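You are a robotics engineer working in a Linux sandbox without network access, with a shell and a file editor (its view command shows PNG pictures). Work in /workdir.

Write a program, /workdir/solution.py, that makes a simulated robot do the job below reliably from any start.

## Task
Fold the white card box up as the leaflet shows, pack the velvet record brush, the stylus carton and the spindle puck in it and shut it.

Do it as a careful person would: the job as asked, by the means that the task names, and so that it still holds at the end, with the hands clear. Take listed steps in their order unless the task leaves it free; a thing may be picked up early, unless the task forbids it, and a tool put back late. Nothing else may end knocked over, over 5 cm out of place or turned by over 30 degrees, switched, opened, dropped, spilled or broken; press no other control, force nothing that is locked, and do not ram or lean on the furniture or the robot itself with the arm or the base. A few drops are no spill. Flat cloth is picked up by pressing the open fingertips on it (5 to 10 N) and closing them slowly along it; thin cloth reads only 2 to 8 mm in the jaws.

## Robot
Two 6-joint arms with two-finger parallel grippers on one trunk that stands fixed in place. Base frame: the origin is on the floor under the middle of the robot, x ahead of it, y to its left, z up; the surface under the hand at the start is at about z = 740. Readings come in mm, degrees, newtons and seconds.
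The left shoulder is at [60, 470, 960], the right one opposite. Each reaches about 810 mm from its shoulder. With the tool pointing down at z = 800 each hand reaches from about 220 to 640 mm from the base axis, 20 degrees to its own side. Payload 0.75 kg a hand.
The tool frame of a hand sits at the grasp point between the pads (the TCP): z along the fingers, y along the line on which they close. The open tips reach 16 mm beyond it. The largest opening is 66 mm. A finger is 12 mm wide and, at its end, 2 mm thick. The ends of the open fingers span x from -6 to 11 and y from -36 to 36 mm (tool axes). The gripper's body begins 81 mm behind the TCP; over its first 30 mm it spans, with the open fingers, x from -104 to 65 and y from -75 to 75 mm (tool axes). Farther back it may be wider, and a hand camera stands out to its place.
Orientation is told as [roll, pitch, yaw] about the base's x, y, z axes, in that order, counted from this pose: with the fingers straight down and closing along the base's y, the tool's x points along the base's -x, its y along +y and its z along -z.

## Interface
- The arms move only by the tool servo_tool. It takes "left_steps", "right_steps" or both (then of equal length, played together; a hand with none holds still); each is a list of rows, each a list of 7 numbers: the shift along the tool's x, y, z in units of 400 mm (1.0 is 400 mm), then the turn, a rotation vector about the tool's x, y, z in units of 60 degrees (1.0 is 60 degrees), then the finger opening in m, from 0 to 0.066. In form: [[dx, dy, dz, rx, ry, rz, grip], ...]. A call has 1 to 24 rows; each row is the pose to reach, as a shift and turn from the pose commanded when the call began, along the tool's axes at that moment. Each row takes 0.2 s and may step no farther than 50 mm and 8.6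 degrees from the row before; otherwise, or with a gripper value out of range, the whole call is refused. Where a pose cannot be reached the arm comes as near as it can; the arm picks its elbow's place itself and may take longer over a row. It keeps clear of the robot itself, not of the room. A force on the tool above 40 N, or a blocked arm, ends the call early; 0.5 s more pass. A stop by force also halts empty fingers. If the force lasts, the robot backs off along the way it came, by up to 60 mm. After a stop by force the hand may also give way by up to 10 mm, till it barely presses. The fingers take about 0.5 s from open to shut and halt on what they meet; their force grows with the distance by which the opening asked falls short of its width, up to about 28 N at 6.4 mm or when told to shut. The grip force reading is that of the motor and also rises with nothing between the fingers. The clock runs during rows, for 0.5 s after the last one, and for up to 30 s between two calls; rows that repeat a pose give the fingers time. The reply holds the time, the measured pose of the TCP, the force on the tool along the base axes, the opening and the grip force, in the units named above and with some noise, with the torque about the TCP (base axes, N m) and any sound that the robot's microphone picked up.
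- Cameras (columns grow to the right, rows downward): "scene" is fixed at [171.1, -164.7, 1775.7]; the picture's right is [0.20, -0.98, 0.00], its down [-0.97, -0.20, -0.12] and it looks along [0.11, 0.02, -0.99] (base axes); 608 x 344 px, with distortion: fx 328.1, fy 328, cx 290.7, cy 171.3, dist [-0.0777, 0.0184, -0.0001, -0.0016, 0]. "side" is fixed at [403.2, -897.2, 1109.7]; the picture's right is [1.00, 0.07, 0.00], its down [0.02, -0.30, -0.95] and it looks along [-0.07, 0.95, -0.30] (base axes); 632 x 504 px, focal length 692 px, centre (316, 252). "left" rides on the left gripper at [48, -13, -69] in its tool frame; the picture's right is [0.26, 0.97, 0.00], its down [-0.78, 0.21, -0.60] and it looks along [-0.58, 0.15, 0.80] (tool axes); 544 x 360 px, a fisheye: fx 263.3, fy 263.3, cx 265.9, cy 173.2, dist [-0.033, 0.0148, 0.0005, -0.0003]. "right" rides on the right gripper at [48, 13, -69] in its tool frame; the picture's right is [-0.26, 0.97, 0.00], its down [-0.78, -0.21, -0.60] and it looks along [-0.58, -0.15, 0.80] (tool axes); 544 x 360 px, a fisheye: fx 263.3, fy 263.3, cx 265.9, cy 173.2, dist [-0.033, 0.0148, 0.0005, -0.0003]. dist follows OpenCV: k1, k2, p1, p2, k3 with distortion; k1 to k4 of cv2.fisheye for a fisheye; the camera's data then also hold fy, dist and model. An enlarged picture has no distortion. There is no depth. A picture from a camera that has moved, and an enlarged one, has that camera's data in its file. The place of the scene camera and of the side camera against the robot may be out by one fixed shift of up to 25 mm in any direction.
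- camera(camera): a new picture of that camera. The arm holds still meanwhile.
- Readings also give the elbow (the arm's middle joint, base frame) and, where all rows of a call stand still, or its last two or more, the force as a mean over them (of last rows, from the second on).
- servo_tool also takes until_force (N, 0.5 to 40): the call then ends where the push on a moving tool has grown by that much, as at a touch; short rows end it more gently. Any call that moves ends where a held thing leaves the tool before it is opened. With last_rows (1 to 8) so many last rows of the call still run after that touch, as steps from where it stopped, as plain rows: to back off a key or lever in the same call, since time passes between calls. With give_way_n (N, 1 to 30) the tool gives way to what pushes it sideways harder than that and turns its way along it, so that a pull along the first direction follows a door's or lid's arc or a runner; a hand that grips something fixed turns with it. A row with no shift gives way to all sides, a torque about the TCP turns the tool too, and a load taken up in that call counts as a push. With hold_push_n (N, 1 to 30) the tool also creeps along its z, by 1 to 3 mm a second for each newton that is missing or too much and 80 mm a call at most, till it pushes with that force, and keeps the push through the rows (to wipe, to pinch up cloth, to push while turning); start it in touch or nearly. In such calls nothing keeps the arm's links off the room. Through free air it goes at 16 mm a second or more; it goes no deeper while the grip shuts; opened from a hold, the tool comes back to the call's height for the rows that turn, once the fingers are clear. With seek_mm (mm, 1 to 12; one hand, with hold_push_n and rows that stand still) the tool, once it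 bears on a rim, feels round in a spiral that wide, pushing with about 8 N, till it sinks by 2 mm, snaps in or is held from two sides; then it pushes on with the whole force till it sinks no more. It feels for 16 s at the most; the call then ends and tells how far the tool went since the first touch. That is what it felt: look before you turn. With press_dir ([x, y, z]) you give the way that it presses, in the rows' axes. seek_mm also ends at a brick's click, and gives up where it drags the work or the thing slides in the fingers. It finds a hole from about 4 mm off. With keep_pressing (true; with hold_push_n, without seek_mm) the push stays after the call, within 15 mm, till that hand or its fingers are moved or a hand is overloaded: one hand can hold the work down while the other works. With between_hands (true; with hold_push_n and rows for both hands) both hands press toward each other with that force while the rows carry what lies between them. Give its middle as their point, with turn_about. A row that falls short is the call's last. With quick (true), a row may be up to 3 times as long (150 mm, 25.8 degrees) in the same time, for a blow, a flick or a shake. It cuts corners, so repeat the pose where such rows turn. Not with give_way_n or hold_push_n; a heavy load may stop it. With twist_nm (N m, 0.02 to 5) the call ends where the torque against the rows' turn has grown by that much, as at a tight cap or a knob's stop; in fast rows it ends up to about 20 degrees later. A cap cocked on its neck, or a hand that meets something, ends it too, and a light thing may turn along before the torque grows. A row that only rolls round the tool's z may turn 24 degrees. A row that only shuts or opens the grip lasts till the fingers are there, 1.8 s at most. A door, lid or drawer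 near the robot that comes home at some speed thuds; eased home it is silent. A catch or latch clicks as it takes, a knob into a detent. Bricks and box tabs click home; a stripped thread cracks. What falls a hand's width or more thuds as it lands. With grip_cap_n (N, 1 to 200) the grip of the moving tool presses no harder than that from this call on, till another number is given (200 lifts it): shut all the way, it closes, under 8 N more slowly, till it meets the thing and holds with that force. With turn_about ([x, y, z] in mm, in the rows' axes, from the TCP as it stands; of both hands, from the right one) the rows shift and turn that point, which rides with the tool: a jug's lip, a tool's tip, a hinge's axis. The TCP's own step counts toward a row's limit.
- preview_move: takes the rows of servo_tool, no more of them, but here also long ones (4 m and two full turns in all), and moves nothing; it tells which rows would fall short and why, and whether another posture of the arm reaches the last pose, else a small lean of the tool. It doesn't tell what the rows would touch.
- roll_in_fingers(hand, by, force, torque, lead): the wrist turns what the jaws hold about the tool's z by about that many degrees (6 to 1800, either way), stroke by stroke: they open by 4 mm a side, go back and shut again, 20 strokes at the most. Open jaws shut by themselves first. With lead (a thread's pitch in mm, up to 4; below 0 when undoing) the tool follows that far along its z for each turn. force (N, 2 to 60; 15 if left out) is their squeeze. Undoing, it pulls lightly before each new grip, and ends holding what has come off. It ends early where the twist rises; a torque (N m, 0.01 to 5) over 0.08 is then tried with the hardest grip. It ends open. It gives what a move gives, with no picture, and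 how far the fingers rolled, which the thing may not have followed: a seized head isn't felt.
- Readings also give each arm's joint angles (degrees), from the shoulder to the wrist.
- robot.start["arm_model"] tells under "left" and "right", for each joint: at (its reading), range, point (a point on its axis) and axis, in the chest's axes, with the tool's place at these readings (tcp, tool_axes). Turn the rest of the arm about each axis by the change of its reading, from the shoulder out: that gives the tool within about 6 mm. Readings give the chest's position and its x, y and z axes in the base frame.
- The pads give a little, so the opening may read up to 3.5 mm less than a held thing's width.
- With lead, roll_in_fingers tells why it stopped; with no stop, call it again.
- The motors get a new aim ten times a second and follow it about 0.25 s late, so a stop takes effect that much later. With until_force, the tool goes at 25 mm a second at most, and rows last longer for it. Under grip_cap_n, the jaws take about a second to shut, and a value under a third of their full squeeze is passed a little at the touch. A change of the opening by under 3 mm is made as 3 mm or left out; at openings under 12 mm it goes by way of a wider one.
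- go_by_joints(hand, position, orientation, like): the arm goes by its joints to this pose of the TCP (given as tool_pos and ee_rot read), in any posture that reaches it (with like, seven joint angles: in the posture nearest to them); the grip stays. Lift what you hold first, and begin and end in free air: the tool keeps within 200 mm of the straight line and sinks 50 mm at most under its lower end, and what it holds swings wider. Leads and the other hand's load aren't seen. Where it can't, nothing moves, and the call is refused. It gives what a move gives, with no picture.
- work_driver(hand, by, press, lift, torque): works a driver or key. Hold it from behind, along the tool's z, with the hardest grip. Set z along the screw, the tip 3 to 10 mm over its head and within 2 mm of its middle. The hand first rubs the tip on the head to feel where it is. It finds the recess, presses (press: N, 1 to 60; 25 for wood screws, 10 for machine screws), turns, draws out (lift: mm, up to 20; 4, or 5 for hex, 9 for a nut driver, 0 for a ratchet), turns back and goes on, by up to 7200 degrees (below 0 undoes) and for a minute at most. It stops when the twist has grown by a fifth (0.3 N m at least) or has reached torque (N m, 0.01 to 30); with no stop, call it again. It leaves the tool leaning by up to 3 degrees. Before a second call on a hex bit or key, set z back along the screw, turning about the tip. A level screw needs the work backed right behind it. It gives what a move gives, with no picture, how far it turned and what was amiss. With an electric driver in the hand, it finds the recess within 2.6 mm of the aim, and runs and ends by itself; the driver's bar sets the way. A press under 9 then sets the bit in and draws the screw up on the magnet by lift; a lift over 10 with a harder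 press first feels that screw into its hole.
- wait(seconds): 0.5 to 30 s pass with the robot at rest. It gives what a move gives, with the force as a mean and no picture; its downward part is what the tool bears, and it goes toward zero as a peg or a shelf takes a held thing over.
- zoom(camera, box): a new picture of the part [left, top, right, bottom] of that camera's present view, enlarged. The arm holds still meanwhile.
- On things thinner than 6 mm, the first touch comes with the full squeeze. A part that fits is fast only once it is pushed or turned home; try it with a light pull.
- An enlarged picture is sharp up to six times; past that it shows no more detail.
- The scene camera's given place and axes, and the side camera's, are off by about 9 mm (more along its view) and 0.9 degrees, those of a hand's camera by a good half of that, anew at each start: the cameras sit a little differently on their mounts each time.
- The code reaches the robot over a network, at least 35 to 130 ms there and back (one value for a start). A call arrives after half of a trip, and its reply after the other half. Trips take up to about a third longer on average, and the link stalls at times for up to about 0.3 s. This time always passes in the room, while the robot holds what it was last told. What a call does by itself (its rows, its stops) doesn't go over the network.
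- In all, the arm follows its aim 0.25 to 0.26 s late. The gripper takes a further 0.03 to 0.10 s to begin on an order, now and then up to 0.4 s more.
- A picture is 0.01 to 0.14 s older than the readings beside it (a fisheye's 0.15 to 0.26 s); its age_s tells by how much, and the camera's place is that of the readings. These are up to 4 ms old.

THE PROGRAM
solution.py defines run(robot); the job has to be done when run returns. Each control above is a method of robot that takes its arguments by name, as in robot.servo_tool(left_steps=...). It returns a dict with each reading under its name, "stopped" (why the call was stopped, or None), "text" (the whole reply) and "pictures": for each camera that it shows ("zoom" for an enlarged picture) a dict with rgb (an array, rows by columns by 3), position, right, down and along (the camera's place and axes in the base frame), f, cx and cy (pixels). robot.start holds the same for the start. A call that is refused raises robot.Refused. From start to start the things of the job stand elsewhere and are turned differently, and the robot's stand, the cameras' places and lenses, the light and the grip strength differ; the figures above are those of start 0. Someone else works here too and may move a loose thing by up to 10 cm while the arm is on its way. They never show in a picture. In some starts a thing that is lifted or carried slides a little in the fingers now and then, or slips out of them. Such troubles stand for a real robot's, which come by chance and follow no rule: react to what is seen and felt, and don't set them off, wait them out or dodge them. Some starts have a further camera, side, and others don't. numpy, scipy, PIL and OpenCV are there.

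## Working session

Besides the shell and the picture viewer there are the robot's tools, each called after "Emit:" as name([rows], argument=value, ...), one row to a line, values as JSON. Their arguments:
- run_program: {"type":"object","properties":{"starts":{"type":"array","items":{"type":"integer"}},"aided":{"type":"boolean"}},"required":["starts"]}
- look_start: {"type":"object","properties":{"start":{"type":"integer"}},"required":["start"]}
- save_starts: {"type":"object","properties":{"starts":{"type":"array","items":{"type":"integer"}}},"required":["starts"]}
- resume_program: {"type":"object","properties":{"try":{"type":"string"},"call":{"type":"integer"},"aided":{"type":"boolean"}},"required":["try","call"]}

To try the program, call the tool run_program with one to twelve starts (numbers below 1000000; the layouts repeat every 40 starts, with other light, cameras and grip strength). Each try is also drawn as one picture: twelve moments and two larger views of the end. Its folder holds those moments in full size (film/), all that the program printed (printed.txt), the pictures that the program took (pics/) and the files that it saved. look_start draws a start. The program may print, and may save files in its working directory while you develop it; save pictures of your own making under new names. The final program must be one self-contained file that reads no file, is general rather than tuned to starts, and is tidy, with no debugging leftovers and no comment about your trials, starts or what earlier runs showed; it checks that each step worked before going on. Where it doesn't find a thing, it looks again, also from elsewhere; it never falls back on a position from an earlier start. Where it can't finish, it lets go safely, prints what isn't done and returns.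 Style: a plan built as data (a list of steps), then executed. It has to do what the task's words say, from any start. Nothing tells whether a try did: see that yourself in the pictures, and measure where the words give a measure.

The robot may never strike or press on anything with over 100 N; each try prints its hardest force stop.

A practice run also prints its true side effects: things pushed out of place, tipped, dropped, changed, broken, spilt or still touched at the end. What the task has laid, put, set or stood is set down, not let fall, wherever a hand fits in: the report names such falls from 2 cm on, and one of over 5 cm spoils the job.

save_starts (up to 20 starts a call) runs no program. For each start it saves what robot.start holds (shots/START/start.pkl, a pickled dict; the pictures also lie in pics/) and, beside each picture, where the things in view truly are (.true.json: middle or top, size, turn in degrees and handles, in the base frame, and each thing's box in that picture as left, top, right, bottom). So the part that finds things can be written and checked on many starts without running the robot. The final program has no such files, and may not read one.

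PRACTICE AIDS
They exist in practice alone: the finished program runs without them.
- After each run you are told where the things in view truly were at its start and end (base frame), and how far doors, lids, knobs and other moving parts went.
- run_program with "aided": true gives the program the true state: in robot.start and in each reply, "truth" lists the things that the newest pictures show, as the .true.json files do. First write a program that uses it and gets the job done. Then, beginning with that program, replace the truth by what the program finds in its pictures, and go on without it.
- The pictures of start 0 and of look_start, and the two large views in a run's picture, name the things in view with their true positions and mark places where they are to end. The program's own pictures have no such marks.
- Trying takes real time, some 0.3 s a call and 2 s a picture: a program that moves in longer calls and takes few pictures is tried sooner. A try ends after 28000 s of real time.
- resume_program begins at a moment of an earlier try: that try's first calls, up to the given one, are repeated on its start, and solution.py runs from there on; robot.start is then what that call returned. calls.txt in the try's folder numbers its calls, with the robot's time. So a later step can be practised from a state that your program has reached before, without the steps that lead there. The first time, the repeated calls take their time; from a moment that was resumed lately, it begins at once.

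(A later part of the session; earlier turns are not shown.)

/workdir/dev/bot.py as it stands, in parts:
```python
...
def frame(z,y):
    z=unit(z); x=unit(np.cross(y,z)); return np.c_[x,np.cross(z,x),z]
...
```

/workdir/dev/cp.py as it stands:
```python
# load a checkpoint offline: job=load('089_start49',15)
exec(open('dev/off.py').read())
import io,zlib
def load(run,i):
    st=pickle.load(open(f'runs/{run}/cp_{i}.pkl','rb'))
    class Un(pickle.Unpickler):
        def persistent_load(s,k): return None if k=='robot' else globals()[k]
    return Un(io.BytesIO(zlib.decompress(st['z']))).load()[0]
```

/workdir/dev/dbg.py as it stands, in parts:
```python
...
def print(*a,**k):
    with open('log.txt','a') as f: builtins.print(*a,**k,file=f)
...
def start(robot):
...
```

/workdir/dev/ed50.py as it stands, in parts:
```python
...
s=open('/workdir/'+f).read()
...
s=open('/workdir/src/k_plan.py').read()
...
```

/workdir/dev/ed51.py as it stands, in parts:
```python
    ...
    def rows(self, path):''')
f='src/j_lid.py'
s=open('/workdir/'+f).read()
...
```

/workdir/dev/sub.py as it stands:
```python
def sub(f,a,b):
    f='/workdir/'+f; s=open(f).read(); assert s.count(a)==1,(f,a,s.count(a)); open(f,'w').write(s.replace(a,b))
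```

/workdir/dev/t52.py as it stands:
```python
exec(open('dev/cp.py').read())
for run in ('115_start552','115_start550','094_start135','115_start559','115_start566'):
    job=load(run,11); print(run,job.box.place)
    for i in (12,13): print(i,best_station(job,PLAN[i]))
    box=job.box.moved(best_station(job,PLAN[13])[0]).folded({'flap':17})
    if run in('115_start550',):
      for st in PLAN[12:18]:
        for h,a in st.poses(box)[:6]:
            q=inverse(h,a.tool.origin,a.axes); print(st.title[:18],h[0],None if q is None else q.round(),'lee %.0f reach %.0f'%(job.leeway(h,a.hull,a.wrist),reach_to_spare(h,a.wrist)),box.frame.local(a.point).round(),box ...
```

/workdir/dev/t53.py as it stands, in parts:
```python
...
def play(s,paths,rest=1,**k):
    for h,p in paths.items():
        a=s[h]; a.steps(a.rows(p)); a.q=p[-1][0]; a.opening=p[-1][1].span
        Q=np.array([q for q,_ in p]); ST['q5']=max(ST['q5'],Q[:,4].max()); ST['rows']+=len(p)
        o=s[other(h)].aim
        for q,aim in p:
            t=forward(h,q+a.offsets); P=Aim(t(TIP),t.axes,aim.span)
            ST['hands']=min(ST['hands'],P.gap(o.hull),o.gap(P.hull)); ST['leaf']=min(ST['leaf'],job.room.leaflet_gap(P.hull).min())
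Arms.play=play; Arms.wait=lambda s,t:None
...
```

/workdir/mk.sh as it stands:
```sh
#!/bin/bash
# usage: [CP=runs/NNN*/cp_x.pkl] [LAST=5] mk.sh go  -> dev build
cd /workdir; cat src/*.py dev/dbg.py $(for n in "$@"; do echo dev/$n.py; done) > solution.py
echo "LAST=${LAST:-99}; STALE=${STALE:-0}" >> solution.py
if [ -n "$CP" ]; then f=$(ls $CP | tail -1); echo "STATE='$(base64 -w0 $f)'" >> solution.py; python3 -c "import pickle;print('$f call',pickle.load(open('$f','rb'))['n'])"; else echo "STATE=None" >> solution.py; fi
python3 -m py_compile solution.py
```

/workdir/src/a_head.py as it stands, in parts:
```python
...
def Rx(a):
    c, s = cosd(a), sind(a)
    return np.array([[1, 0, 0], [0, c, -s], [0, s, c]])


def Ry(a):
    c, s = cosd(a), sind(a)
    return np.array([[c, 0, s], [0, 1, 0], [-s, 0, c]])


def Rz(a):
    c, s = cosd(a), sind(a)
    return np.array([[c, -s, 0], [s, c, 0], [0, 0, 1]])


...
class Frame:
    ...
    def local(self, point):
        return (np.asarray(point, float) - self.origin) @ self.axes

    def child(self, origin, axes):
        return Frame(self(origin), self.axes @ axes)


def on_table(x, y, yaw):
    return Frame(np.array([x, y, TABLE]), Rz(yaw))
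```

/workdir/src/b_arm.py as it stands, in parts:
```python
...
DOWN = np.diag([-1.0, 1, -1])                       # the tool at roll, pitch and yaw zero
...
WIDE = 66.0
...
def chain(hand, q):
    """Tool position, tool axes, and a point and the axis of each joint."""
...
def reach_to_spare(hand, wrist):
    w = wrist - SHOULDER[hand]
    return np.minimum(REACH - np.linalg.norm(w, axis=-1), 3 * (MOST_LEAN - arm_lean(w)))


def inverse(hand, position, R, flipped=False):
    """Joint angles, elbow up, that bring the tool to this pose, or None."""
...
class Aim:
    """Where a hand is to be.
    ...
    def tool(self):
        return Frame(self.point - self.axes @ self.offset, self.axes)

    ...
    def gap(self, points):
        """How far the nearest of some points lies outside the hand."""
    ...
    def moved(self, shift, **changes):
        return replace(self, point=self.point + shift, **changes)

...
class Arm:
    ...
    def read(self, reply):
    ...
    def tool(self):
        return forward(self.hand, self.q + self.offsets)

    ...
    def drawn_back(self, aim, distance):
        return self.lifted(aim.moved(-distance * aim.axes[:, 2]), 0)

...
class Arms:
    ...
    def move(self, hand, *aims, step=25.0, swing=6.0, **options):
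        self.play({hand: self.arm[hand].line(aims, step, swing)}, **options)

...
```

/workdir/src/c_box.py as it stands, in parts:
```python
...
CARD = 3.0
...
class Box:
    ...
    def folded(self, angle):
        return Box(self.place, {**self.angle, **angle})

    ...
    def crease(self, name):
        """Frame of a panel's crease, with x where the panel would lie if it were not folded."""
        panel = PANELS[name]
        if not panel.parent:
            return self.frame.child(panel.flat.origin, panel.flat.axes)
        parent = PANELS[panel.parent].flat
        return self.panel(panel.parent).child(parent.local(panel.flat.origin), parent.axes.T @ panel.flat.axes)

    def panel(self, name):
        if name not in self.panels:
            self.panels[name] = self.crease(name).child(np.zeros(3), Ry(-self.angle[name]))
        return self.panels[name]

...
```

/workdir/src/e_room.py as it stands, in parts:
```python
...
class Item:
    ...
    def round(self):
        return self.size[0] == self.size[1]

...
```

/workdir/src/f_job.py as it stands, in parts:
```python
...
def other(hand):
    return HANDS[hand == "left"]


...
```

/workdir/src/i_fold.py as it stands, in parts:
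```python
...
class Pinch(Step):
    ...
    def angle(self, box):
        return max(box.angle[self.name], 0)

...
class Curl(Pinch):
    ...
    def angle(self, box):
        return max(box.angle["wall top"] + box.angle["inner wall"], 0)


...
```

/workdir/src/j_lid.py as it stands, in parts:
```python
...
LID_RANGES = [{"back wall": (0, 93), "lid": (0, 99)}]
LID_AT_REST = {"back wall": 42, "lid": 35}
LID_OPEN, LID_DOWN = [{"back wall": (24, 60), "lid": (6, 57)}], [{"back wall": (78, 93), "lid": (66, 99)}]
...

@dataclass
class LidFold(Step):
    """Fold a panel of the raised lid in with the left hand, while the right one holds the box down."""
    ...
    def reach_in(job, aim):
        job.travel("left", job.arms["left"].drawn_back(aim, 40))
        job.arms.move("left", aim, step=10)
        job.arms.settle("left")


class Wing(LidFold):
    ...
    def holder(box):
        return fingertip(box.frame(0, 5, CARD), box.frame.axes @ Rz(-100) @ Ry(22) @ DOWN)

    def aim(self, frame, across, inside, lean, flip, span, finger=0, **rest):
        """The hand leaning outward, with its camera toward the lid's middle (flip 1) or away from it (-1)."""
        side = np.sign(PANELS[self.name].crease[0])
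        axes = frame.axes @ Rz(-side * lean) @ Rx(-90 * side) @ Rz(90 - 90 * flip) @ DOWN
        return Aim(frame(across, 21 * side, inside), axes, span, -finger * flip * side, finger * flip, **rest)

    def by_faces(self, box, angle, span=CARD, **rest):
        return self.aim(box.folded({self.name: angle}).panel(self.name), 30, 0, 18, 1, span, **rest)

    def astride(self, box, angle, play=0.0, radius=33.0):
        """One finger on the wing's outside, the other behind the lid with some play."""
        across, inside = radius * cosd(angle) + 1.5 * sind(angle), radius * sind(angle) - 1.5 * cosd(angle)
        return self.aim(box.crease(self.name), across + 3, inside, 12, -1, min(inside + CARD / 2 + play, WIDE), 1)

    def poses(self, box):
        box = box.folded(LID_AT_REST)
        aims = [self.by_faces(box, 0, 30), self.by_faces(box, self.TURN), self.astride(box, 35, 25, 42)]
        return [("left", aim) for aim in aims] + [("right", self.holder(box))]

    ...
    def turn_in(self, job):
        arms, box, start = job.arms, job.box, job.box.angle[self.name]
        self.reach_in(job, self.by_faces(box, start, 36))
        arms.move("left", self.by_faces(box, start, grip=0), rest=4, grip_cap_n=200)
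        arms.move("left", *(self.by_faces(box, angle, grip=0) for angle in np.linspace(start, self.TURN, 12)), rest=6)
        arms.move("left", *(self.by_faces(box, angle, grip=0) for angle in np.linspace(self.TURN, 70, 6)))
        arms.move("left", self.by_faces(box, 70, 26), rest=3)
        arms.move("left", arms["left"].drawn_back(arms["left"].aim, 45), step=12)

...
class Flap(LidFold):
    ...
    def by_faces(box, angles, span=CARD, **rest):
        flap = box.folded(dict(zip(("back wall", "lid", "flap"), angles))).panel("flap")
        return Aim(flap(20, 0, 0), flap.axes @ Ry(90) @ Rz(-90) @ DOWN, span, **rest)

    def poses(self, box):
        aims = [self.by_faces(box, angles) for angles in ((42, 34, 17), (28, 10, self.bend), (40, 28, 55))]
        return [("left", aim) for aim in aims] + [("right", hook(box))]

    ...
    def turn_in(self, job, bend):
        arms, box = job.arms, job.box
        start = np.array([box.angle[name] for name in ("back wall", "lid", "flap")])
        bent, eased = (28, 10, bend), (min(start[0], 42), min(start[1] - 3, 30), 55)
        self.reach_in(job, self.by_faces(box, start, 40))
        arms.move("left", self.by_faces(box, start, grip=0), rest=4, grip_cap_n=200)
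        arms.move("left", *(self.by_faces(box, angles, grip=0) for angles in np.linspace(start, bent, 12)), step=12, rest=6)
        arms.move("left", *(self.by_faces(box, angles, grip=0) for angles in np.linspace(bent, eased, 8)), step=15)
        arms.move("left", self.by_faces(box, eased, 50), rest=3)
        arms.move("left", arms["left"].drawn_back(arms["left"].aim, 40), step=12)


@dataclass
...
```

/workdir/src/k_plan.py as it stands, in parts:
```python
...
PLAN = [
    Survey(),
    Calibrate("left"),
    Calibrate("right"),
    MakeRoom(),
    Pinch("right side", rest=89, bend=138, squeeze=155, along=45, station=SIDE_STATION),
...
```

```bash
cd /workdir && cat > dev/t54.py <<'EOF'
exec(open('dev/cp.py').read())
job=load('115_start559',11)
for place in((360,18,3),(400,-2,6),(345,35,-5)):
  for bw,lid in((43,35),(47,42),(37,28)):
    box=job.box.moved(place).folded({'back wall':bw,'lid':lid,'flap':17})
    for st in PLAN[14:16]:
        o=''; H=st.holder(box)
        for a in [st.by_faces(box,x) for x in(0,30,60,90,128)]+[st.astride(box,38,25,42),st.astride(box,70,14),st.astride(box,165)]:
            q=inverse('left',a.tool.origin,a.axes); o+=f" | r{reach_to_spare('left',a.wrist):.0f} j{q[5] if q is not None else 0:.0f} h{min(a.gap(H.hull),H.gap(a.hull)):.0f}"
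        print(place[0],bw,st.name[0],o)
print(box.frame.local(H.hull).round())
EOF
python3 dev/t54.py; grep -h "do:.*l+r ok.*BW=.*LID=" runs/11[15]_*/log.txt | grep -o "BW=[34].*LID=[0-9]*([^)]*)" | tr '\n' ';'
```

```text
360 43 r  | r45 j28 h122 | r27 j5 h88 | r31 j-19 h77 | r56 j-43 h18 | r111 j-72 h20 | r59 j-152 h107 | r71 j-151 h93 | r108 j-150 h107
360 43 l  | r199 j-92 h95 | r176 j-67 h79 | r155 j-46 h58 | r139 j-26 h2 | r131 j-1 h21 | r199 j76 h91 | r191 j72 h75 | r182 j63 h79
360 47 r  | r8 j38 h82 | r-13 j0 h61 | r-12 j0 h32 | r10 j-40 h-2 | r63 j-70 h-26 | r20 j-142 h79 | r31 j-140 h68 | r65 j-139 h64
360 47 l  | r171 j-94 h80 | r146 j-68 h42 | r122 j-45 h20 | r93 j-22 h-18 | r84 j6 h-22 | r171 j79 h82 | r164 j76 h59 | r156 j69 h46
360 37 r  | r84 j12 h138 | r71 j-9 h135 | r80 j-30 h91 | r109 j-52 h73 | r145 j-82 h76 | r97 j-168 h124 | r106 j-168 h112 | r127 j-168 h121
360 37 l  | r222 j-92 h110 | r207 j-68 h101 | r189 j-51 h89 | r173 j-35 h56 | r159 j-15 h74 | r223 j63 h102 | r215 j56 h91 | r202 j40 h112
400 43 r  | r15 j33 h122 | r-5 j10 h88 | r-3 j-16 h77 | r20 j-42 h18 | r75 j-72 h20 | r28 j-148 h107 | r40 j-147 h93 | r75 j-146 h107
400 43 l  | r179 j-93 h95 | r156 j-68 h79 | r135 j-46 h58 | r109 j-26 h2 | r98 j1 h21 | r179 j76 h91 | r171 j73 h75 | r163 j65 h79
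400 47 r  | r-24 j0 h82 | r-47 j0 h61 | r-47 j0 h32 | r-26 j0 h-2 | r26 j-71 h-26 | r-12 j0 h79 | r-2 j-137 h68 | r31 j-136 h64
400 47 l  | r151 j-95 h80 | r125 j-69 h42 | r84 j-46 h20 | r55 j-23 h-18 | r46 j8 h-22 | r151 j78 h82 | r143 j75 h59 | r136 j69 h46
400 37 r  | r57 j17 h138 | r41 j-4 h135 | r48 j-26 h91 | r76 j-49 h73 | r127 j-79 h76 | r72 j-163 h124 | r86 j-163 h112 | r111 j-164 h121
400 37 l  | r202 j-91 h110 | r187 j-68 h101 | r169 j-51 h89 | r153 j-34 h56 | r141 j-12 h74 | r202 j65 h102 | r195 j59 h91 | r184 j46 h112
345 43 r  | r32 j21 h122 | r20 j-2 h88 | r30 j-27 h77 | r61 j-51 h18 | r121 j-82 h20 | r46 j-159 h107 | r61 j-158 h93 | r101 j-158 h107
345 43 l  | r216 j-109 h95 | r194 j-78 h79 | r171 j-56 h58 | r152 j-35 h2 | r139 j-10 h21 | r214 j59 h91 | r205 j56 h75 | r191 j47 h79
345 47 r  | r2 j31 h82 | r-13 j0 h61 | r-6 j-23 h32 | r22 j-47 h-2 | r79 j-77 h-26 | r15 j-149 h79 | r29 j-148 h68 | r66 j-147 h64
345 47 l  | r191 j-104 h80 | r165 j-75 h42 | r141 j-52 h20 | r122 j-30 h-18 | r105 j-2 h-22 | r189 j68 h82 | r180 j65 h59 | r169 j59 h46
345 37 r  | r62 j7 h138 | r56 j-15 h135 | r71 j-38 h91 | r106 j-62 h73 | r145 j-95 h76 | r78 j-174 h124 | r95 j-173 h112 | r118 j-175 h121
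345 37 l  | r236 j-137 h110 | r221 j-91 h101 | r201 j-67 h89 | r181 j-48 h56 | r161 j-26 h74 | r233 j27 h102 | r223 j24 h91 | r205 j14 h112
[[   2.    9.    5.]
 [  -0.   10.    5.]
 [  71.  -25.  102.]
 [  65.  -61.   87.]
 [   7. -130.   55.]
 [   0. -167.   93.]
 [  36.   34.  102.]
 [ -77.    2.  102.]
 [ -83.  -35.   87.]
 [ -52. -120.   55.]
 [ -59. -157.   93.]
 [ -23.   45.  102.]]
BW=41(+3~1.1) LID=38(-3~1.3);BW=41(+2~0.9) LID=38(-3~1.1);BW=41(+2~0.9) LID=37(-3~1.1);BW=41(+2~0.9) LID=37(-2~1.1);BW=41(+2~1.0) LID=37(-3~1.1);BW=43(+1~1.1) LID=36(-1~1.2);BW=45(-1~1.1) LID=35(+1~1.3);BW=41(-1~1.2) LID=32(+1~1.6);BW=42(+2~1.1) LID=37(-2~1.3);BW=42(+0~1.0) LID=35(-0~1.2);BW=43(+1~1.1) LID=36(-1~1.3);BW=41(+1~1.1) LID=36(-1~1.3);BW=39(+2~1.0) LID=37(-3~1.1);BW=40(+2~1.0) LID=37(-2~1.1);BW=39(+2~1.0) LID=37(-2~1.1);BW=43(+1~1.0) LID=36(-0~1.2);BW=41(+2~1.2) LID=37(-2~1.4);BW=42(+2~1.1) LID=37(-2~1.3);BW=41(+2~1.0) LID=38(-3~1.2);BW=41(+2~1.0) LID=38(-3~1.2);BW=41(+2~1.0) LID=38(-3~1.2);BW=42(+2~1.1) LID=38(-2~1.3);BW=42(+2~1.0) LID=38(-2~1.1);BW=42(+2~1.0) LID=38(-3~1.1);BW=42(+2~1.0) LID=38(-3~1.1);BW=42(+2~1.0) LID=38(-3~1.1);BW=43(-0~1.1) LID=35(+0~1.3);BW=42(+1~1.2) LID=35(-1~1.4);BW=42(+2~1.1) LID=37(-2~1.3);BW=41(+0~1.1) LID=35(-0~1.2);BW=41(+1~1.1) LID=36(-1~1.2);BW=44(+0~1.1) LID=35(-0~1.2);
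```

```bash
cd /workdir && cat > dev/ed52.py <<'EOF'
from sub import sub
f='src/j_lid.py'
sub(f,'''        arms.move("left", *(self.by_faces(box, angle, grip=0) for angle in np.linspace(start, self.TURN, 12)), rest=6)
        arms.move("left", *(self.by_faces(box, angle, grip=0) for angle in np.linspace(self.TURN, 70, 6)))
        arms.move("left", self.by_faces(box, 70, 26), rest=3)
''','''        for first, last, rest in (((start, 0), (self.TURN, 10), 6), ((self.TURN, 10), (70, 3), 0)):
            arms.move("left", *(self.by_faces(box, *stage, grip=0) for stage in np.linspace(first, last, 12)), rest=rest)
        arms.move("left", self.by_faces(box, 70, 2, 30), rest=3)
''')
sub(f,'''    def by_faces(self, box, angle, span=CARD, **rest):
        return self.aim(box.folded({self.name: angle}).panel(self.name), 30, 0, 18, 1, span, **rest)
''','''    def by_faces(self, box, angle, back=0.0, span=CARD, **rest):
        """The wing between the fingers, with the lid drawn back by some degrees at each crease, away from the other arm."""
        box = box.folded({self.name: angle, **{name: box.angle[name] - back for name in LID_AT_REST}})
        return self.aim(box.panel(self.name), 30, 0, 18, 1, span, **rest)
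''')
sub(f,'self.by_faces(box, start, 36)','self.by_faces(box, start, span=36)')
sub(f,'[self.by_faces(box, 0, 30), self.by_faces(box, self.TURN), self.astride(box, 35, 25, 42)]','[self.by_faces(box, 0), self.by_faces(box, 40, 1), self.astride(box, 35, 25, 42)]')
sub(f,'LID_AT_REST = {"back wall": 42, "lid": 35}','LID_AT_REST = {"back wall": 43, "lid": 36}')
EOF
cd dev; python3 ed52.py; cd ..; cat > dev/t55.py <<'EOF'
exec(open('dev/off.py').read())
for place in((360,18,3),(400,-2,6),(345,35,-5),(345,60,12),(420,-20,0)):
    F=on_table(*place)
    for yaw in (90,70):
        a=Aim(F(0,170,285),F.axes@Rx(-30)@Rz(yaw)@DOWN,WIDE); print(place,yaw,inverse('left',a.tool.origin,a.axes).round(),reach_to_spare('left',a.wrist).round())
EOF
python3 dev/t55.py
```

```text
(360, 18, 3) 90 [ 31.  -4. 104.  27.  65. 115.] 181.0
(360, 18, 3) 70 [ 31.  -4. 104.  27.  65.  95.] 180.0
(400, -2, 6) 90 [ 32.   2.  97.  26.  64. 120.] 155.0
(400, -2, 6) 70 [ 32.   2.  97.  26.  64. 100.] 154.0
(345, 35, -5) 90 [ 27.  -2. 101.  29.  71. 104.] 171.0
(345, 35, -5) 70 [ 27.  -2. 101.  29.  71.  84.] 170.0
(345, 60, 12) 90 [ 31. -17. 117.  25.  61. 124.] 234.0
(345, 60, 12) 70 [ 31. -17. 117.  25.  61. 104.] 233.0
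(420, -20, 0) 90 [ 30.  11.  85.  27.  70. 114.] 112.0
(420, -20, 0) 70 [30. 12. 84. 27. 70. 94.] 111.0
```

```bash
cd /workdir && cat > dev/ed53.py <<'EOF'
from sub import sub
f='src/j_lid.py'
sub(f,'''        arms.move("left", arms["left"].drawn_back(arms["left"].aim, 40), step=12)
''','''        out = arms["left"].drawn_back(arms["left"].aim, 32)
        arms.move("left", out, out.moved(40 * Z, axes=box.frame.axes @ DOWN), step=12)
''')
sub(f,'(min(start[0], 42), min(start[1] - 3, 30), 55)','(min(start[0], 40), min(start[1] - 3, 28), 55)')
sub(f,'''        return self.aim(box.crease(self.name), across + 3, inside, 12, -1, min(inside + CARD / 2 + play, WIDE), 1)''',
'''        return self.aim(box.crease(self.name).child((across + 3, 0, inside), Ry(6)), 12, -1, min(inside + CARD / 2 + play, WIDE), 1)''')
sub(f,'self.aim(box.panel(self.name), 30, 0, 18, 1, span, **rest)','self.aim(box.panel(self.name).child(30 * X, np.eye(3)), 18, 1, span, **rest)')
sub(f,'def aim(self, frame, across, inside, lean,','def aim(self, frame, lean,')
sub(f,'frame(across, 21 * side, inside)','frame(0, 21 * side, 0)')
sub('dev/t53.py','''ST['hands']=min(ST['hands'],P.gap(o.hull),o.gap(P.hull))''','''pts=chain(other(h),s[other(h)].q+s[other(h)].offsets)[2]; L=np.vstack([np.linspace(pts[2],pts[3],12),np.linspace(pts[3],o.tool(0,0,-100),5)]); ST['hands']=min(ST['hands'],np.linalg.norm(L[:,None]-P.hull,axis=2).min()-45)''')
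sub('dev/t53.py','(47,42)','(44,38)')
EOF
cd dev; python3 ed53.py; cd ..; python3 dev/t53.py
```

```text
(360, 18, 3) 43 35 | m12 q78 r204 h212 l107 | m12 q96 r278 h98 l21 | m26 q80 r220 h86 l115 | m43 q121 r263 h179 l117
(360, 18, 3) 44 38 | m12 q78 r204 h212 l107 | m12 q101 r284 h83 l19 | m26 q85 r220 h71 l115 | fold the flap in: the left hand does not reach [354. 123. 978.]
(360, 18, 3) 37 28 | m12 q78 r204 h212 l107 | m12 q86 r264 h148 l22 | m26 q80 r232 h135 l115 | m43 q111 r237 h203 l117
(400, -2, 6) 43 35 | m-3 q79 r192 h212 l248 | m-3 q104 r290 h98 l175 | m14 q83 r219 h86 l300 | fold the flap in: the left hand does not reach [378. 130. 972.]
(400, -2, 6) 44 38 | m-3 q79 r192 h212 l248 | m-3 q112 r300 h83 l175 | m14 q88 r219 h71 l300 | fold the flap in: the left hand does not reach [368. 132. 967.]
(400, -2, 6) 37 28 | m-3 q79 r192 h212 l248 | m-3 q88 r266 h148 l163 | m14 q82 r231 h135 l300 | m14 q117 r240 h203 l276
(405, 5, 2) 43 35 | m-17 q79 r192 h212 l223 | m-17 q108 r293 h98 l156 | m25 q81 r219 h86 l300 | fold the flap in: the left hand does not reach [392. 136. 973.]
(405, 5, 2) 44 38 | m-17 q79 r192 h212 l223 | fold the right wing in: the left hand does not reach [512. 144. 892.]
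(405, 5, 2) 37 28 | m-17 q79 r192 h212 l223 | m-17 q94 r270 h148 l140 | m25 q82 r231 h135 l300 | m25 q115 r234 h203 l281
(345, 35, -5) 43 35 | m13 q78 r209 h212 l220 | m24 q101 r285 h98 l176 | m24 q76 r223 h86 l300 | m24 q116 r260 h179 l300
(345, 35, -5) 44 38 | m13 q78 r209 h212 l220 | m24 q106 r290 h83 l180 | m24 q81 r223 h71 l300 | fold the flap in: the left hand does not reach [ 354.  139. 1000.]
(345, 35, -5) 37 28 | m13 q78 r209 h212 l220 | m24 q90 r267 h148 l156 | m24 q75 r232 h135 l300 | m24 q103 r237 h203 l300
```

```bash
cd /workdir && cat > dev/ed54.py <<'EOF'
from sub import sub
f='src/j_lid.py'
sub(f,'''        arms.move("left", self.by_faces(box, eased, 50), rest=3)
        out = arms["left"].drawn_back(arms["left"].aim, 32)
        arms.move("left", out, out.moved(40 * Z, axes=box.frame.axes @ DOWN), step=12)
''','''        loose = replace(self.by_faces(box, (start[0], start[1] - 2, 55), 56), axes=box.frame.axes @ Rx(12) @ DOWN)
        arms.move("left", loose, step=6, rest=3)
        arms.move("left", arms["left"].drawn_back(loose, 45), step=12)
''')
sub(f,'''        bent, eased = (28, 10, bend), (min(start[0], 40), min(start[1] - 3, 28), 55)
''','''        bent, eased = (28, 10, bend), (38, 24, 55)
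''')
sub(f,'((42, 34, 17), (28, 10, self.bend), (40, 28, 55))','((43, 36, 17), (28, 10, self.bend))')
EOF
cd dev; python3 ed54.py; cd ..; python3 dev/t53.py | cut -c1-22,75-; python3 dev/t52.py | grep -v "^fold\|^pack"; CP='runs/115_start552/cp_11.pkl' LAST=16 ./mk.sh go
```

```text
(360, 18, 3) 43 35 | m80 r220 h86 l115 | m43 q121 r271 h179 l117
(360, 18, 3) 44 38 | mq85 r220 h71 l115 | fold the flap in: the left hand does not reach [354. 123. 978.]
(360, 18, 3) 37 28 | mq80 r232 h135 l115 | m43 q111 r237 h203 l117
(400, -2, 6) 43 35 | m q83 r219 h86 l300 | fold the flap in: the left hand does not reach [378. 130. 972.]
(400, -2, 6) 44 38 | m q88 r219 h71 l300 | fold the flap in: the left hand does not reach [368. 132. 967.]
(400, -2, 6) 37 28 | m q82 r231 h135 l300 | m14 q117 r240 h203 l276
(405, 5, 2) 43 35 | m-5 q81 r219 h86 l300 | fold the flap in: the left hand does not reach [392. 136. 973.]
(405, 5, 2) 44 38 | m-left hand does not reach [512. 144. 892.]
(405, 5, 2) 37 28 | m-5 q82 r231 h135 l300 | m25 q115 r234 h203 l281
(345, 35, -5) 43 35 | 4 q76 r223 h86 l300 | m24 q116 r268 h179 l300
(345, 35, -5) 44 38 | 4 q81 r223 h71 l300 | fold the flap in: the left hand does not reach [ 354.  139. 1000.]
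(345, 35, -5) 37 28 | 4 q75 r232 h135 l300 | m24 q103 r235 h203 l300
115_start552 [374.79  29.07  -7.05]
12 (array([364.,  18.,   3.]), np.float64(41.78125))
13 (array([364.,  18.,   3.]), np.float64(17.20313079658945))
115_start550 [391.96  10.15   3.12]
12 (array([360.,  18.,   3.]), np.float64(42.8125))
13 (array([360.,  18.,   3.]), np.float64(12.34375))
094_start135 [411.01   2.79   1.54]
12 (array([404.,  -2.,  12.]), np.float64(11.32682380572328))
13 (array([404.,  -6.,  12.]), np.float64(11.32682380572328))
115_start559 [414.65   3.58   2.09]
12 (array([364.,  18.,   3.]), np.float64(45.248068260829655))
13 (array([364.,  18.,   3.]), np.float64(17.20313079658945))
115_start566 [407.41 -25.45   1.68]
12 (array([364.,  18.,   3.]), np.float64(58.0))
13 (array([364.,  18.,   3.]), np.float64(17.20313079658945))
runs/115_start552/cp_11.pkl call 556
```

```bash
cd /workdir && cat > dev/ed55.py <<'EOF'
from sub import sub
f='src/j_lid.py'
s=open('/workdir/'+f).read()
a=s.index('        bent, eased = (28, 10, bend)'); b=s.index('@dataclass\nclass Pack')
open('/workdir/'+f,'w').write(s[:a]+'''        taken, bent, eased = start - [1, 2, 0], (28, 10, bend), (38, 24, 55)

        def loosely(angles):
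            return replace(self.by_faces(box, angles, 56), axes=box.frame.axes @ Rx(10) @ DOWN)

        self.reach_in(job, loosely(start))
        arms.move("left", self.by_faces(box, taken, 20), self.by_faces(box, taken, grip=0), rest=4, grip_cap_n=200)
        arms.move("left", *(self.by_faces(box, angles, grip=0) for angles in np.linspace(taken, bent, 12)), step=12, rest=6)
        arms.move("left", *(self.by_faces(box, angles, grip=0) for angles in np.linspace(bent, eased, 8)), step=15)
        arms.move("left", loosely((*taken[:2], eased[2])), step=6, rest=3)
        arms.move("left", arms["left"].drawn_back(arms["left"].aim, 45), step=12)


'''+s[b:])
EOF
cd dev; python3 ed55.py; cd ..; python3 dev/t53.py | cut -c1-22,75-; CP='runs/115_start552/cp_11.pkl' LAST=16 ./mk.sh go
```

```text
(360, 18, 3) 43 35 | m80 r220 h86 l115 | m43 q111 r262 h192 l117
(360, 18, 3) 44 38 | mq85 r220 h71 l115 | m43 q112 r271 h176 l117
(360, 18, 3) 37 28 | mq80 r232 h135 l115 | m43 q111 r240 h203 l117
(400, -2, 6) 43 35 | m q83 r219 h86 l300 | m14 q117 r268 h192 l276
(400, -2, 6) 44 38 | m q88 r219 h71 l300 | fold the flap in: the left hand does not reach [386. 136. 945.]
(400, -2, 6) 37 28 | m q82 r231 h135 l300 | m14 q117 r244 h203 l276
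(405, 5, 2) 43 35 | m-5 q81 r219 h86 l300 | m25 q115 r262 h192 l281
(405, 5, 2) 44 38 | m-left hand does not reach [512. 144. 892.]
(405, 5, 2) 37 28 | m-5 q82 r231 h135 l300 | m25 q115 r239 h203 l281
(345, 35, -5) 43 35 | 4 q76 r223 h86 l300 | m24 q103 r259 h192 l300
(345, 35, -5) 44 38 | 4 q81 r223 h71 l300 | m24 q105 r268 h176 l300
(345, 35, -5) 37 28 | 4 q75 r232 h135 l300 | m24 q103 r240 h203 l300
runs/115_start552/cp_11.pkl call 556
```

```bash
cd /workdir && cd dev && python3 - <<'EOF'
from sub import sub
f='src/j_lid.py'
sub(f,'start - [1, 2, 0], (28','start - start[2] * np.array([0.08, 0.14, 0]), (28')
sub(f,'loosely((*taken[:2], eased[2]))','loosely((start[0], start[1] - 3, eased[2]))')
EOF
cd ..; CP='runs/115_start552/cp_11.pkl' LAST=16 ./mk.sh go
```

```text
runs/115_start552/cp_11.pkl call 556
```

Emit:
resume_program(try="115_start552", call=556, aided=true)

```text
start 552: the program ran to its end; ended at 1817 s after 183 calls; force stops 0; side effects: none; picture: runs/121_start552/film.png
truly, at the start (base frame, mm): white card box middle [279.0, 93.0, 741.0], turned -34.0 degrees; velvet record brush middle [469.0, -354.0, 750.0], turned 12.0 degrees; white card box inside top [280.0, 95.0, 743.0], turned -34.0 degrees; stylus carton middle [418.0, -163.0, 749.0], turned -100.0 degrees; spindle puck middle [437.0, -95.0, 748.0], turned 105.0 degrees; white card box back wall middle [340.0, 183.0, 741.0], turned to -0.0 degrees (shut 90.0, open 0.0); white card box right side middle [373.0, 30.0, 741.0], turned to -0.0 degrees (shut 90.0, open 0.0); white card box right back ear middle [433.0, 118.0, 741.0], turned to 0.0 degrees (shut 90.0, open 0.0); white card box left side middle [186.0, 157.0, 741.0], turned to -0.0 degrees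 (shut 90.0, open 0.0); white card box left back ear middle [246.0, 246.0, 741.0], turned to 0.0 degrees (shut 90.0, open 0.0); white card box front wall middle [218.0, 4.0, 741.0], turned to -0.0 degrees (shut 90.0, open 0.0); white card box lid middle [398.0, 268.0, 741.0], turned to 0.0 degrees (shut 90.0, open 0.0); white card box right front ear middle [312.0, -59.0, 741.0], turned to -0.0 degrees (shut 90.0, open 0.0); white card box right lid wing middle [485.0, 213.0, 741.0], turned to 0.0 degrees (shut 90.0, open 0.0); white card box wall top middle [201.0, -21.0, 741.0], turned to -0.0 degrees (shut 90.0, open 0.0); white card box left lid wing middle [315.0, 328.0, 741.0], turned to 0.0 degrees (shut 90.0, open 0.0)
truly, at the end (base frame, mm): white card box middle [365.0, 18.0, 741.0], turned 0.0 degrees; velvet record brush middle [469.0, -354.0, 750.0], turned 12.0 degrees; white card box inside top [365.0, 20.0, 743.0], turned 0.0 degrees; stylus carton middle [521.0, -269.0, 749.0], turned -89.0 degrees; spindle puck middle [367.0, -332.0, 748.0], turned 103.0 degrees; white card box wall top middle [366.0, -60.0, 795.0], turned to 90.0 degrees (shut 90.0, open 0.0); white card box front wall middle [366.0, -64.0, 768.0], turned to 89.5 degrees (shut 90.0, open 0.0); white card box inner wall middle [366.0, -56.0, 768.0], turned to 89.3 degrees (shut 90.0, open 0.0); white card box lid flap middle [364.0, 204.0, 927.0], turned to 54.0 degrees (shut 90.0, open 0.0); white card box right side middle [452.0, 19.0, 768.0], turned to 90.1 degrees (shut 90.0, open 0.0); white card box left side middle [279.0, 18.0, 768.0], turned to 90.1 degrees (shut 90.0, open 0.0); white card box lid middle [365.0, 179.0, 839.0], turned to 28.7 degrees (shut 90.0, open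 0.0); white card box left lid wing middle [283.0, 162.0, 852.0], turned to 90.9 degrees (shut 90.0, open 0.0); white card box right lid wing middle [446.0, 163.0, 852.0], turned to 90.8 degrees (shut 90.0, open 0.0); white card box right back ear middle [422.0, 95.0, 768.0], turned to 92.9 degrees (shut 90.0, open 0.0); white card box left back ear middle [308.0, 95.0, 768.0], turned to 92.9 degrees (shut 90.0, open 0.0)
truly, parts that move: white card box back wall turns from 90 (shut) to 0 (open) degrees: -0 at the start, -0.1 to 90.6 on the way, 34.2 at the end; white card box right side turns from 90 (shut) to 0 (open) degrees: -0 at the start, -0 to 90.1 on the way, 90.1 at the end; white card box right back ear turns from 90 (shut) to 0 (open) degrees: 0 at the start, 0 to 93 on the way, 92.9 at the end; white card box left side turns from 90 (shut) to 0 (open) degrees: -0 at the start, -0 to 90.1 on the way, 90.1 at the end; white card box left back ear turns from 90 (shut) to 0 (open) degrees: 0 at the start, 0 to 93.1 on the way, 92.9 at the end; white card box front wall turns from 90 (shut) to 0 (open) degrees: -0 at the start, -0 to 90.5 on the way, 89.5 at the end; white card box lid turns from 90 (shut) to 0 (open) degrees: 0 at the start, 0 to 52.8 on the way, 28.7 at the end; white card box right front ear turns from 90 (shut) to 0 (open) degrees: -0 at the start, -0 to 89.6 on the way, 89.6 at the end
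```

```bash
cd /workdir; awk '/#### 14/,0' runs/121_start552/log.txt | grep -v "settle\|watch:\|hover\|press:" | sed 's/WT=87([^)]*) IW=92([^)]*)//' | cut -c1-170 | awk '{ $2=$2; print }' | head -90
```

```text
#### 14 fold the right wing in call 609 t=1386.3
* 614 look:1233<approach:1306 r+l ok 165/173 at [362.5 14.9 -2.1] d[-5.5 -0.1 -0.1]
618 travel:1290<reach_in:2313 l [123.7 152.1 186.7] e [-0.7 0.6 0.2] F [-19 9 -4] o35.5/0.1
619 reach_in:2314<turn_in:2372 l [111.5 145. 148.8] e [-0.5 1.2 -0.5] F [ 20 -10 0] o35.5/0.1
620 turn_in:2373<do:2362 l [111.4 144.9 148.3] e [-0.6 1. -1. ] F [17 -7 0] o1.9/26.4
622 turn_in:2375<do:2362 l [ 64.1 166.9 139.1] e [ 0.6 0.6 -0.5] F [10 -7 -4] o1.9/26.8 BW=34.7 FL=6.7 LID=23.0 RW=127.4
623 turn_in:2375<do:2362 l [ 90.5 131.3 153.6] e [-1.7 0.8 0.9] F [-15 9 -2] o1.9/27.0 BW=43.1 FL=14.8 LID=28.9 RW=70.4
624 turn_in:2376<do:2362 l [ 92.5 126.6 153.8] e [0.3 0.9 0.2] F [-8 7 -1] o30.0/0.1 RW=69.4
625 turn_in:2377<do:2362 l [ 97.5 124.7 199.4] e [ 0.5 -0.1 1. ] F [-9 7 -2] o30.0/0.1
627 travel:1290<look_down:2308 l [ 0.2 169.7 285.2] e [ 0.2 -0.3 0.2] F [ 8 -5 1] o65.9/0.1
* 628 look:1233<look_down:2309 l FAIL 82/212 at [362.5 14.9 -2.1] d[-4.5 -0.1 -1.1] LID=36(-7~1.0) RW=0(+69~0.1) FL=22(-7~1.4)
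While trying to fold the right wing in: the box is not seen where it should be
629 withdraw:1346<recover:1350 r [ -1.6 -3.5 100.9] e [ 2.2 -1.6 0.9] F [ 3 5 -4] o0.0/19.8
* 635 look:1233<look_again:1245 l+r FAIL 187/269 at [362.5 14.9 -2.1] d[-4.5 -1.1 -1.1] BW=42(+0~0.9) LID=36(-7~1.0) RW=0(+69~0.1) FL=22(-7~1.4)
636 travel:1290<go_home:1295 l [-48.8 415.1 249.9] e [-1.1 1.5 -0.1] F [ 9 -2 2] o65.9/0.1
637 travel:1290<go_home:1295 r [ -16.2 -448.2 247.4] e [-0.2 -2.4 -2.6] F [8 3 0] o65.9/0.0
640 travel:1290<overview:1185 l [-66.9 48.3 249.8] e [ 0.3 1.1 -0.2] F [-5 10 -4] o65.9/0.1
643 travel:1290<overview:1187 l [-48.2 414. 250. ] e [-0.4 0.4 0. ] F [ 8 -2 3] o65.9/0.0
645 travel:1290<overview:1185 r [-62.1 -82.3 249.5] e [ 0.3 -0.6 -0.5] F [ -5 -12 -6] o65.9/0.1
648 travel:1290<overview:1187 r [ -15.9 -447.4 249.1] e [ 0.1 -1.6 -0.9] F [9 4 2] o65.9/0.1
* 648 look_again:1246 s ok 262/308 at [362.7 14.8 -1.4] d[-4.3 -1.2 -0.4] BW=43(-0~1.7) LID=26(+2~2.1) RW=68(+1~2.0) FL=20(-6~1.5)
* 652 look:1233<look_again:1248 l+r ok 155/172 at [361.2 14.4 -1.5] d[-5.8 -1.6 -0.5] BW=41(+1~1.1) LID=30(-1~1.3) RW=69(+1~1.2) FL=20(-5~2.0)
* 657 look:1233<approach:1306 r+l ok 154/167 at [361.1 15.3 -1.6] d[-5.9 -0.7 -0.6] FL=18(-3~2.1)
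661 travel:1290<reach_in:2313 l [126.4 147.6 188.9] e [-0.5 0.2 -1. ] F [-14 6 -3] o51.8/0.1
662 reach_in:2314<squeeze:2381 l [119.3 134.2 153.1] e [ 0.7 0.1 -0. ] F [2 0 4] o51.8/0.2
663 squeeze:2382<do:2360 l [ 75.3 131.8 154.3] e [ 2.9 2.8 -0.6] F [17 -5 -3] o45.9/0.1 box=(366,15,741,-1,0) BW=41.6 RW=109.5
664 squeeze:2383<do:2360 l [ 70.8 134.3 153.3] e [ 3.5 2.8 -0.7] F [ 5 -1 -5] o29.6/0.8 RW=117.9
665 squeeze:2384<do:2360 l [ 58. 150.2 149.5] e [4.5 1.8 1.3] F [16 -6 0] o11.8/3.2 RW=155.7
667 squeeze:2386<do:2360 l [107.1 124.2 157.1] e [-0.2 0.1 0.6] F [-12 5 -2] o61.8/0.0 box=(364,16,741,0,0) BW=40.1 LID=31.1 RW=90.8
670 travel:1290<look_down:2308 l [ 0.2 169.3 285.2] e [ 0.2 -0.7 0.2] F [10 -3 2] o65.9/0.0
* 671 look:1233<look_down:2309 l ok 115/146 at [360.4 14.8 -0. ] d[-3.6 -1.2 -0. ] RW=92(-1~1.1) FL=17(-2~2.1)
672 let_go:1326<do:2368 r [-1.4 6.9 28.8] e [-0.6 0.9 0.7] F [ 0 1 -6] o0.0/21.1
#### 15 fold the left wing in call 672 t=1621.0
* 677 look:1233<approach:1306 r+l ok 150/164 at [359.2 16. 0. ] d[-5.8 -0. 0. ]
681 travel:1290<reach_in:2313 l [-125.4 171. 178.8] e [-1. -0.4 -0.9] F [0 0 5] o35.9/0.0
682 reach_in:2314<turn_in:2372 l [-111.4 159.7 143.1] e [ 0.6 0.4 -0.6] F [0 0 5] o35.9/0.1
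683 turn_in:2373<do:2362 l [-111.7 159.9 142.1] e [ 0.3 0.6 -1.6] F [-2 1 3] o1.9/26.6
685 turn_in:2375<do:2362 l [-63.2 180.1 132.2] e [ 0.3 -0.8 0.5] F [-1 -1 0] o1.9/26.8 BW=31.3 FL=11.9 LID=19.0 LW=126.1
686 turn_in:2375<do:2362 l [-91.4 145.4 149.2] e [ 0.9 -1.1 0.4] F [ 5 -7 -1] o1.9/26.9 BW=38.0 FL=14.8 LID=26.6 LW=70.4
687 turn_in:2376<do:2362 l [-91.4 141.4 149.7] e [ 0.9 -0.5 -0.6] F [-4 7 0] o29.6/0.1 LW=68.6
688 turn_in:2377<do:2362 l [-97. 146. 194.7] e [ 0.1 -0.4 -0.1] F [ 2 -1 -6] o29.6/0.1
690 travel:1290<look_down:2308 l [ 0.2 169.3 285.7] e [ 0.2 -0.7 0.7] F [-5 2 -1] o65.5/0.1
* 691 look:1233<look_down:2309 l FAIL 81/158 at [359.2 16. 0. ] d[-5.8 -1. -1. ] LID=31(-5~1.1) LW=0(+69~0.2)
While trying to fold the left wing in: the box is not seen where it should be
692 withdraw:1346<recover:1350 r [-0.3 -3.2 99.5] e [ 1.6 -0.8 -0.5] F [-1 -1 -6] o0.0/20.8
* 698 look:1233<look_again:1245 l+r ok 181/206 at [358.9 16.3 0.4] d[-6.1 -0.7 -0.6] BW=37(+1~0.8) LID=28(-1~1.0) LW=68(+0~1.7)
* 702 look:1233<approach:1306 r+l ok 181/195 at [359.2 17.2 0.2] d[-5.8 0.2 -0.8]
706 travel:1290<reach_in:2313 l [-127. 166.1 183.1] e [ 0.1 -0.8 0. ] F [ 5 -6 -1] o51.4/0.0
707 reach_in:2314<squeeze:2381 l [-119.6 150.7 146.1] e [-0.8 1.2 -1.9] F [-1 3 3] o51.4/0.1
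708 squeeze:2382<do:2360 l [-75.5 144.1 148.9] e [-3. -0.3 -1.4] F [-9 5 1] o45.9/0.1 BW=35.0 LID=29.3 LW=104.9
709 squeeze:2383<do:2360 l [-70.8 147.2 147.8] e [-3.5 0.4 -1.5] F [-8 7 1] o30.0/2.6 LW=114.9
710 squeeze:2384<do:2360 l [-59.4 161.7 140. ] e [-5.9 -1.3 -1.7] F [-8 1 4] o12.2/3.1 LID=31.6 LW=155.9
712 squeeze:2386<do:2360 l [-108. 138.4 153.2] e [-0.7 -1.4 0.6] F [ 5 -8 -2] o62.2/0.1 LID=27.6 LW=90.9
714 travel:1290<look_down:2308 l [ -0.1 169.4 285.6] e [-0.1 -0.6 0.6] F [-8 3 -3] o65.9/0.1
* 715 look:1233<look_down:2309 l ok 134/181 at [361.1 16.9 0.1] d[-3.9 -0.1 0.1] LW=92(-2~1.0)
716 let_go:1326<do:2368 r [-1.7 6.6 29.1] e [1.2 1.6 1. ] F [ 4 7 -6] o0.0/20.5 box=(366,18,741,0,0)
#### 16 fold the flap in call 716 t=1754.1
* 722 look:1233<approach:1306 r+l ok 153/185 at [359.5 18.2 -0.1] d[-6.5 0.2 -0.1]
726 travel:1290<look_down:2308 l [ 0.4 169.4 285.8] e [ 0.4 -0.6 0.8] F [-8 4 -3] o65.9/0.0
* 727 look:1233<look_down:2309 l ok 140/182 at [361.8 17.6 0.2] d[-4.2 -0.4 0.2] FL=15(+0~1.5)
728 travel:1290<reach_in:2313 l [ -0.1 191.2 229.6] e [-0.1 0.2 0.4] F [-6 7 -3] o55.9/0.2
729 reach_in:2314<turn_in:2424 l [ -0.5 197.8 190.4] e [-0.5 -0.2 0.7] F [ 0 -2 4] o55.9/0.0
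730 turn_in:2425<do:2410 l [ -0.7 207.2 185.2] e [-0.7 -0.1 0.7] F [ 6 -4 0] o1.9/27.2 LID=26.2
732 turn_in:2426<do:2410 l [ -0.8 231.8 133.1] e [-0.8 -2.1 -0.2] F [-5 6 1] o1.9/27.1 BW=19.9 FL=100.9 LID=20.5
733 turn_in:2427<do:2410 l [ -0.6 186.5 187.3] e [-0.6 -0.2 -0.8] F [ 1 -3 0] o1.9/27.2 FL=54.1 LID=28.6
734 turn_in:2428<do:2410 l [ 0.2 191.5 184.1] e [ 0.2 -0.9 -0.4] F [ 8 -9 -1] o55.5/0.1
735 turn_in:2429<do:2410 l [ 0.3 185.2 229.1] e [0.3 0.6 0.4] F [ 1 0 -6] o55.5/0.0
736 travel:1290<look_down:2308 l [ -0.6 170.5 285.5] e [-0.6 0.5 0.5] F [ 8 -6 2] o65.5/0.0 BW=34.2
* 737 look:1233<look_down:2309 l ok 197/233 at [361.6 17.8 0.2] d[-3.4 -0.2 0.2] FL=54(-0~0.8)
738 unhook:2225<do:2414 r [ -1.4 -75.4 59.6] e [1.5 0.5 4.4] F [ 3 4 -4] o27.4/0.1
739 let_go:1326<unhook:2226 r [ -2.4 -131.3 75.7] e [ 0.5 -0.4 0.5] F [ 7 6 -6] o27.4/0.1
```

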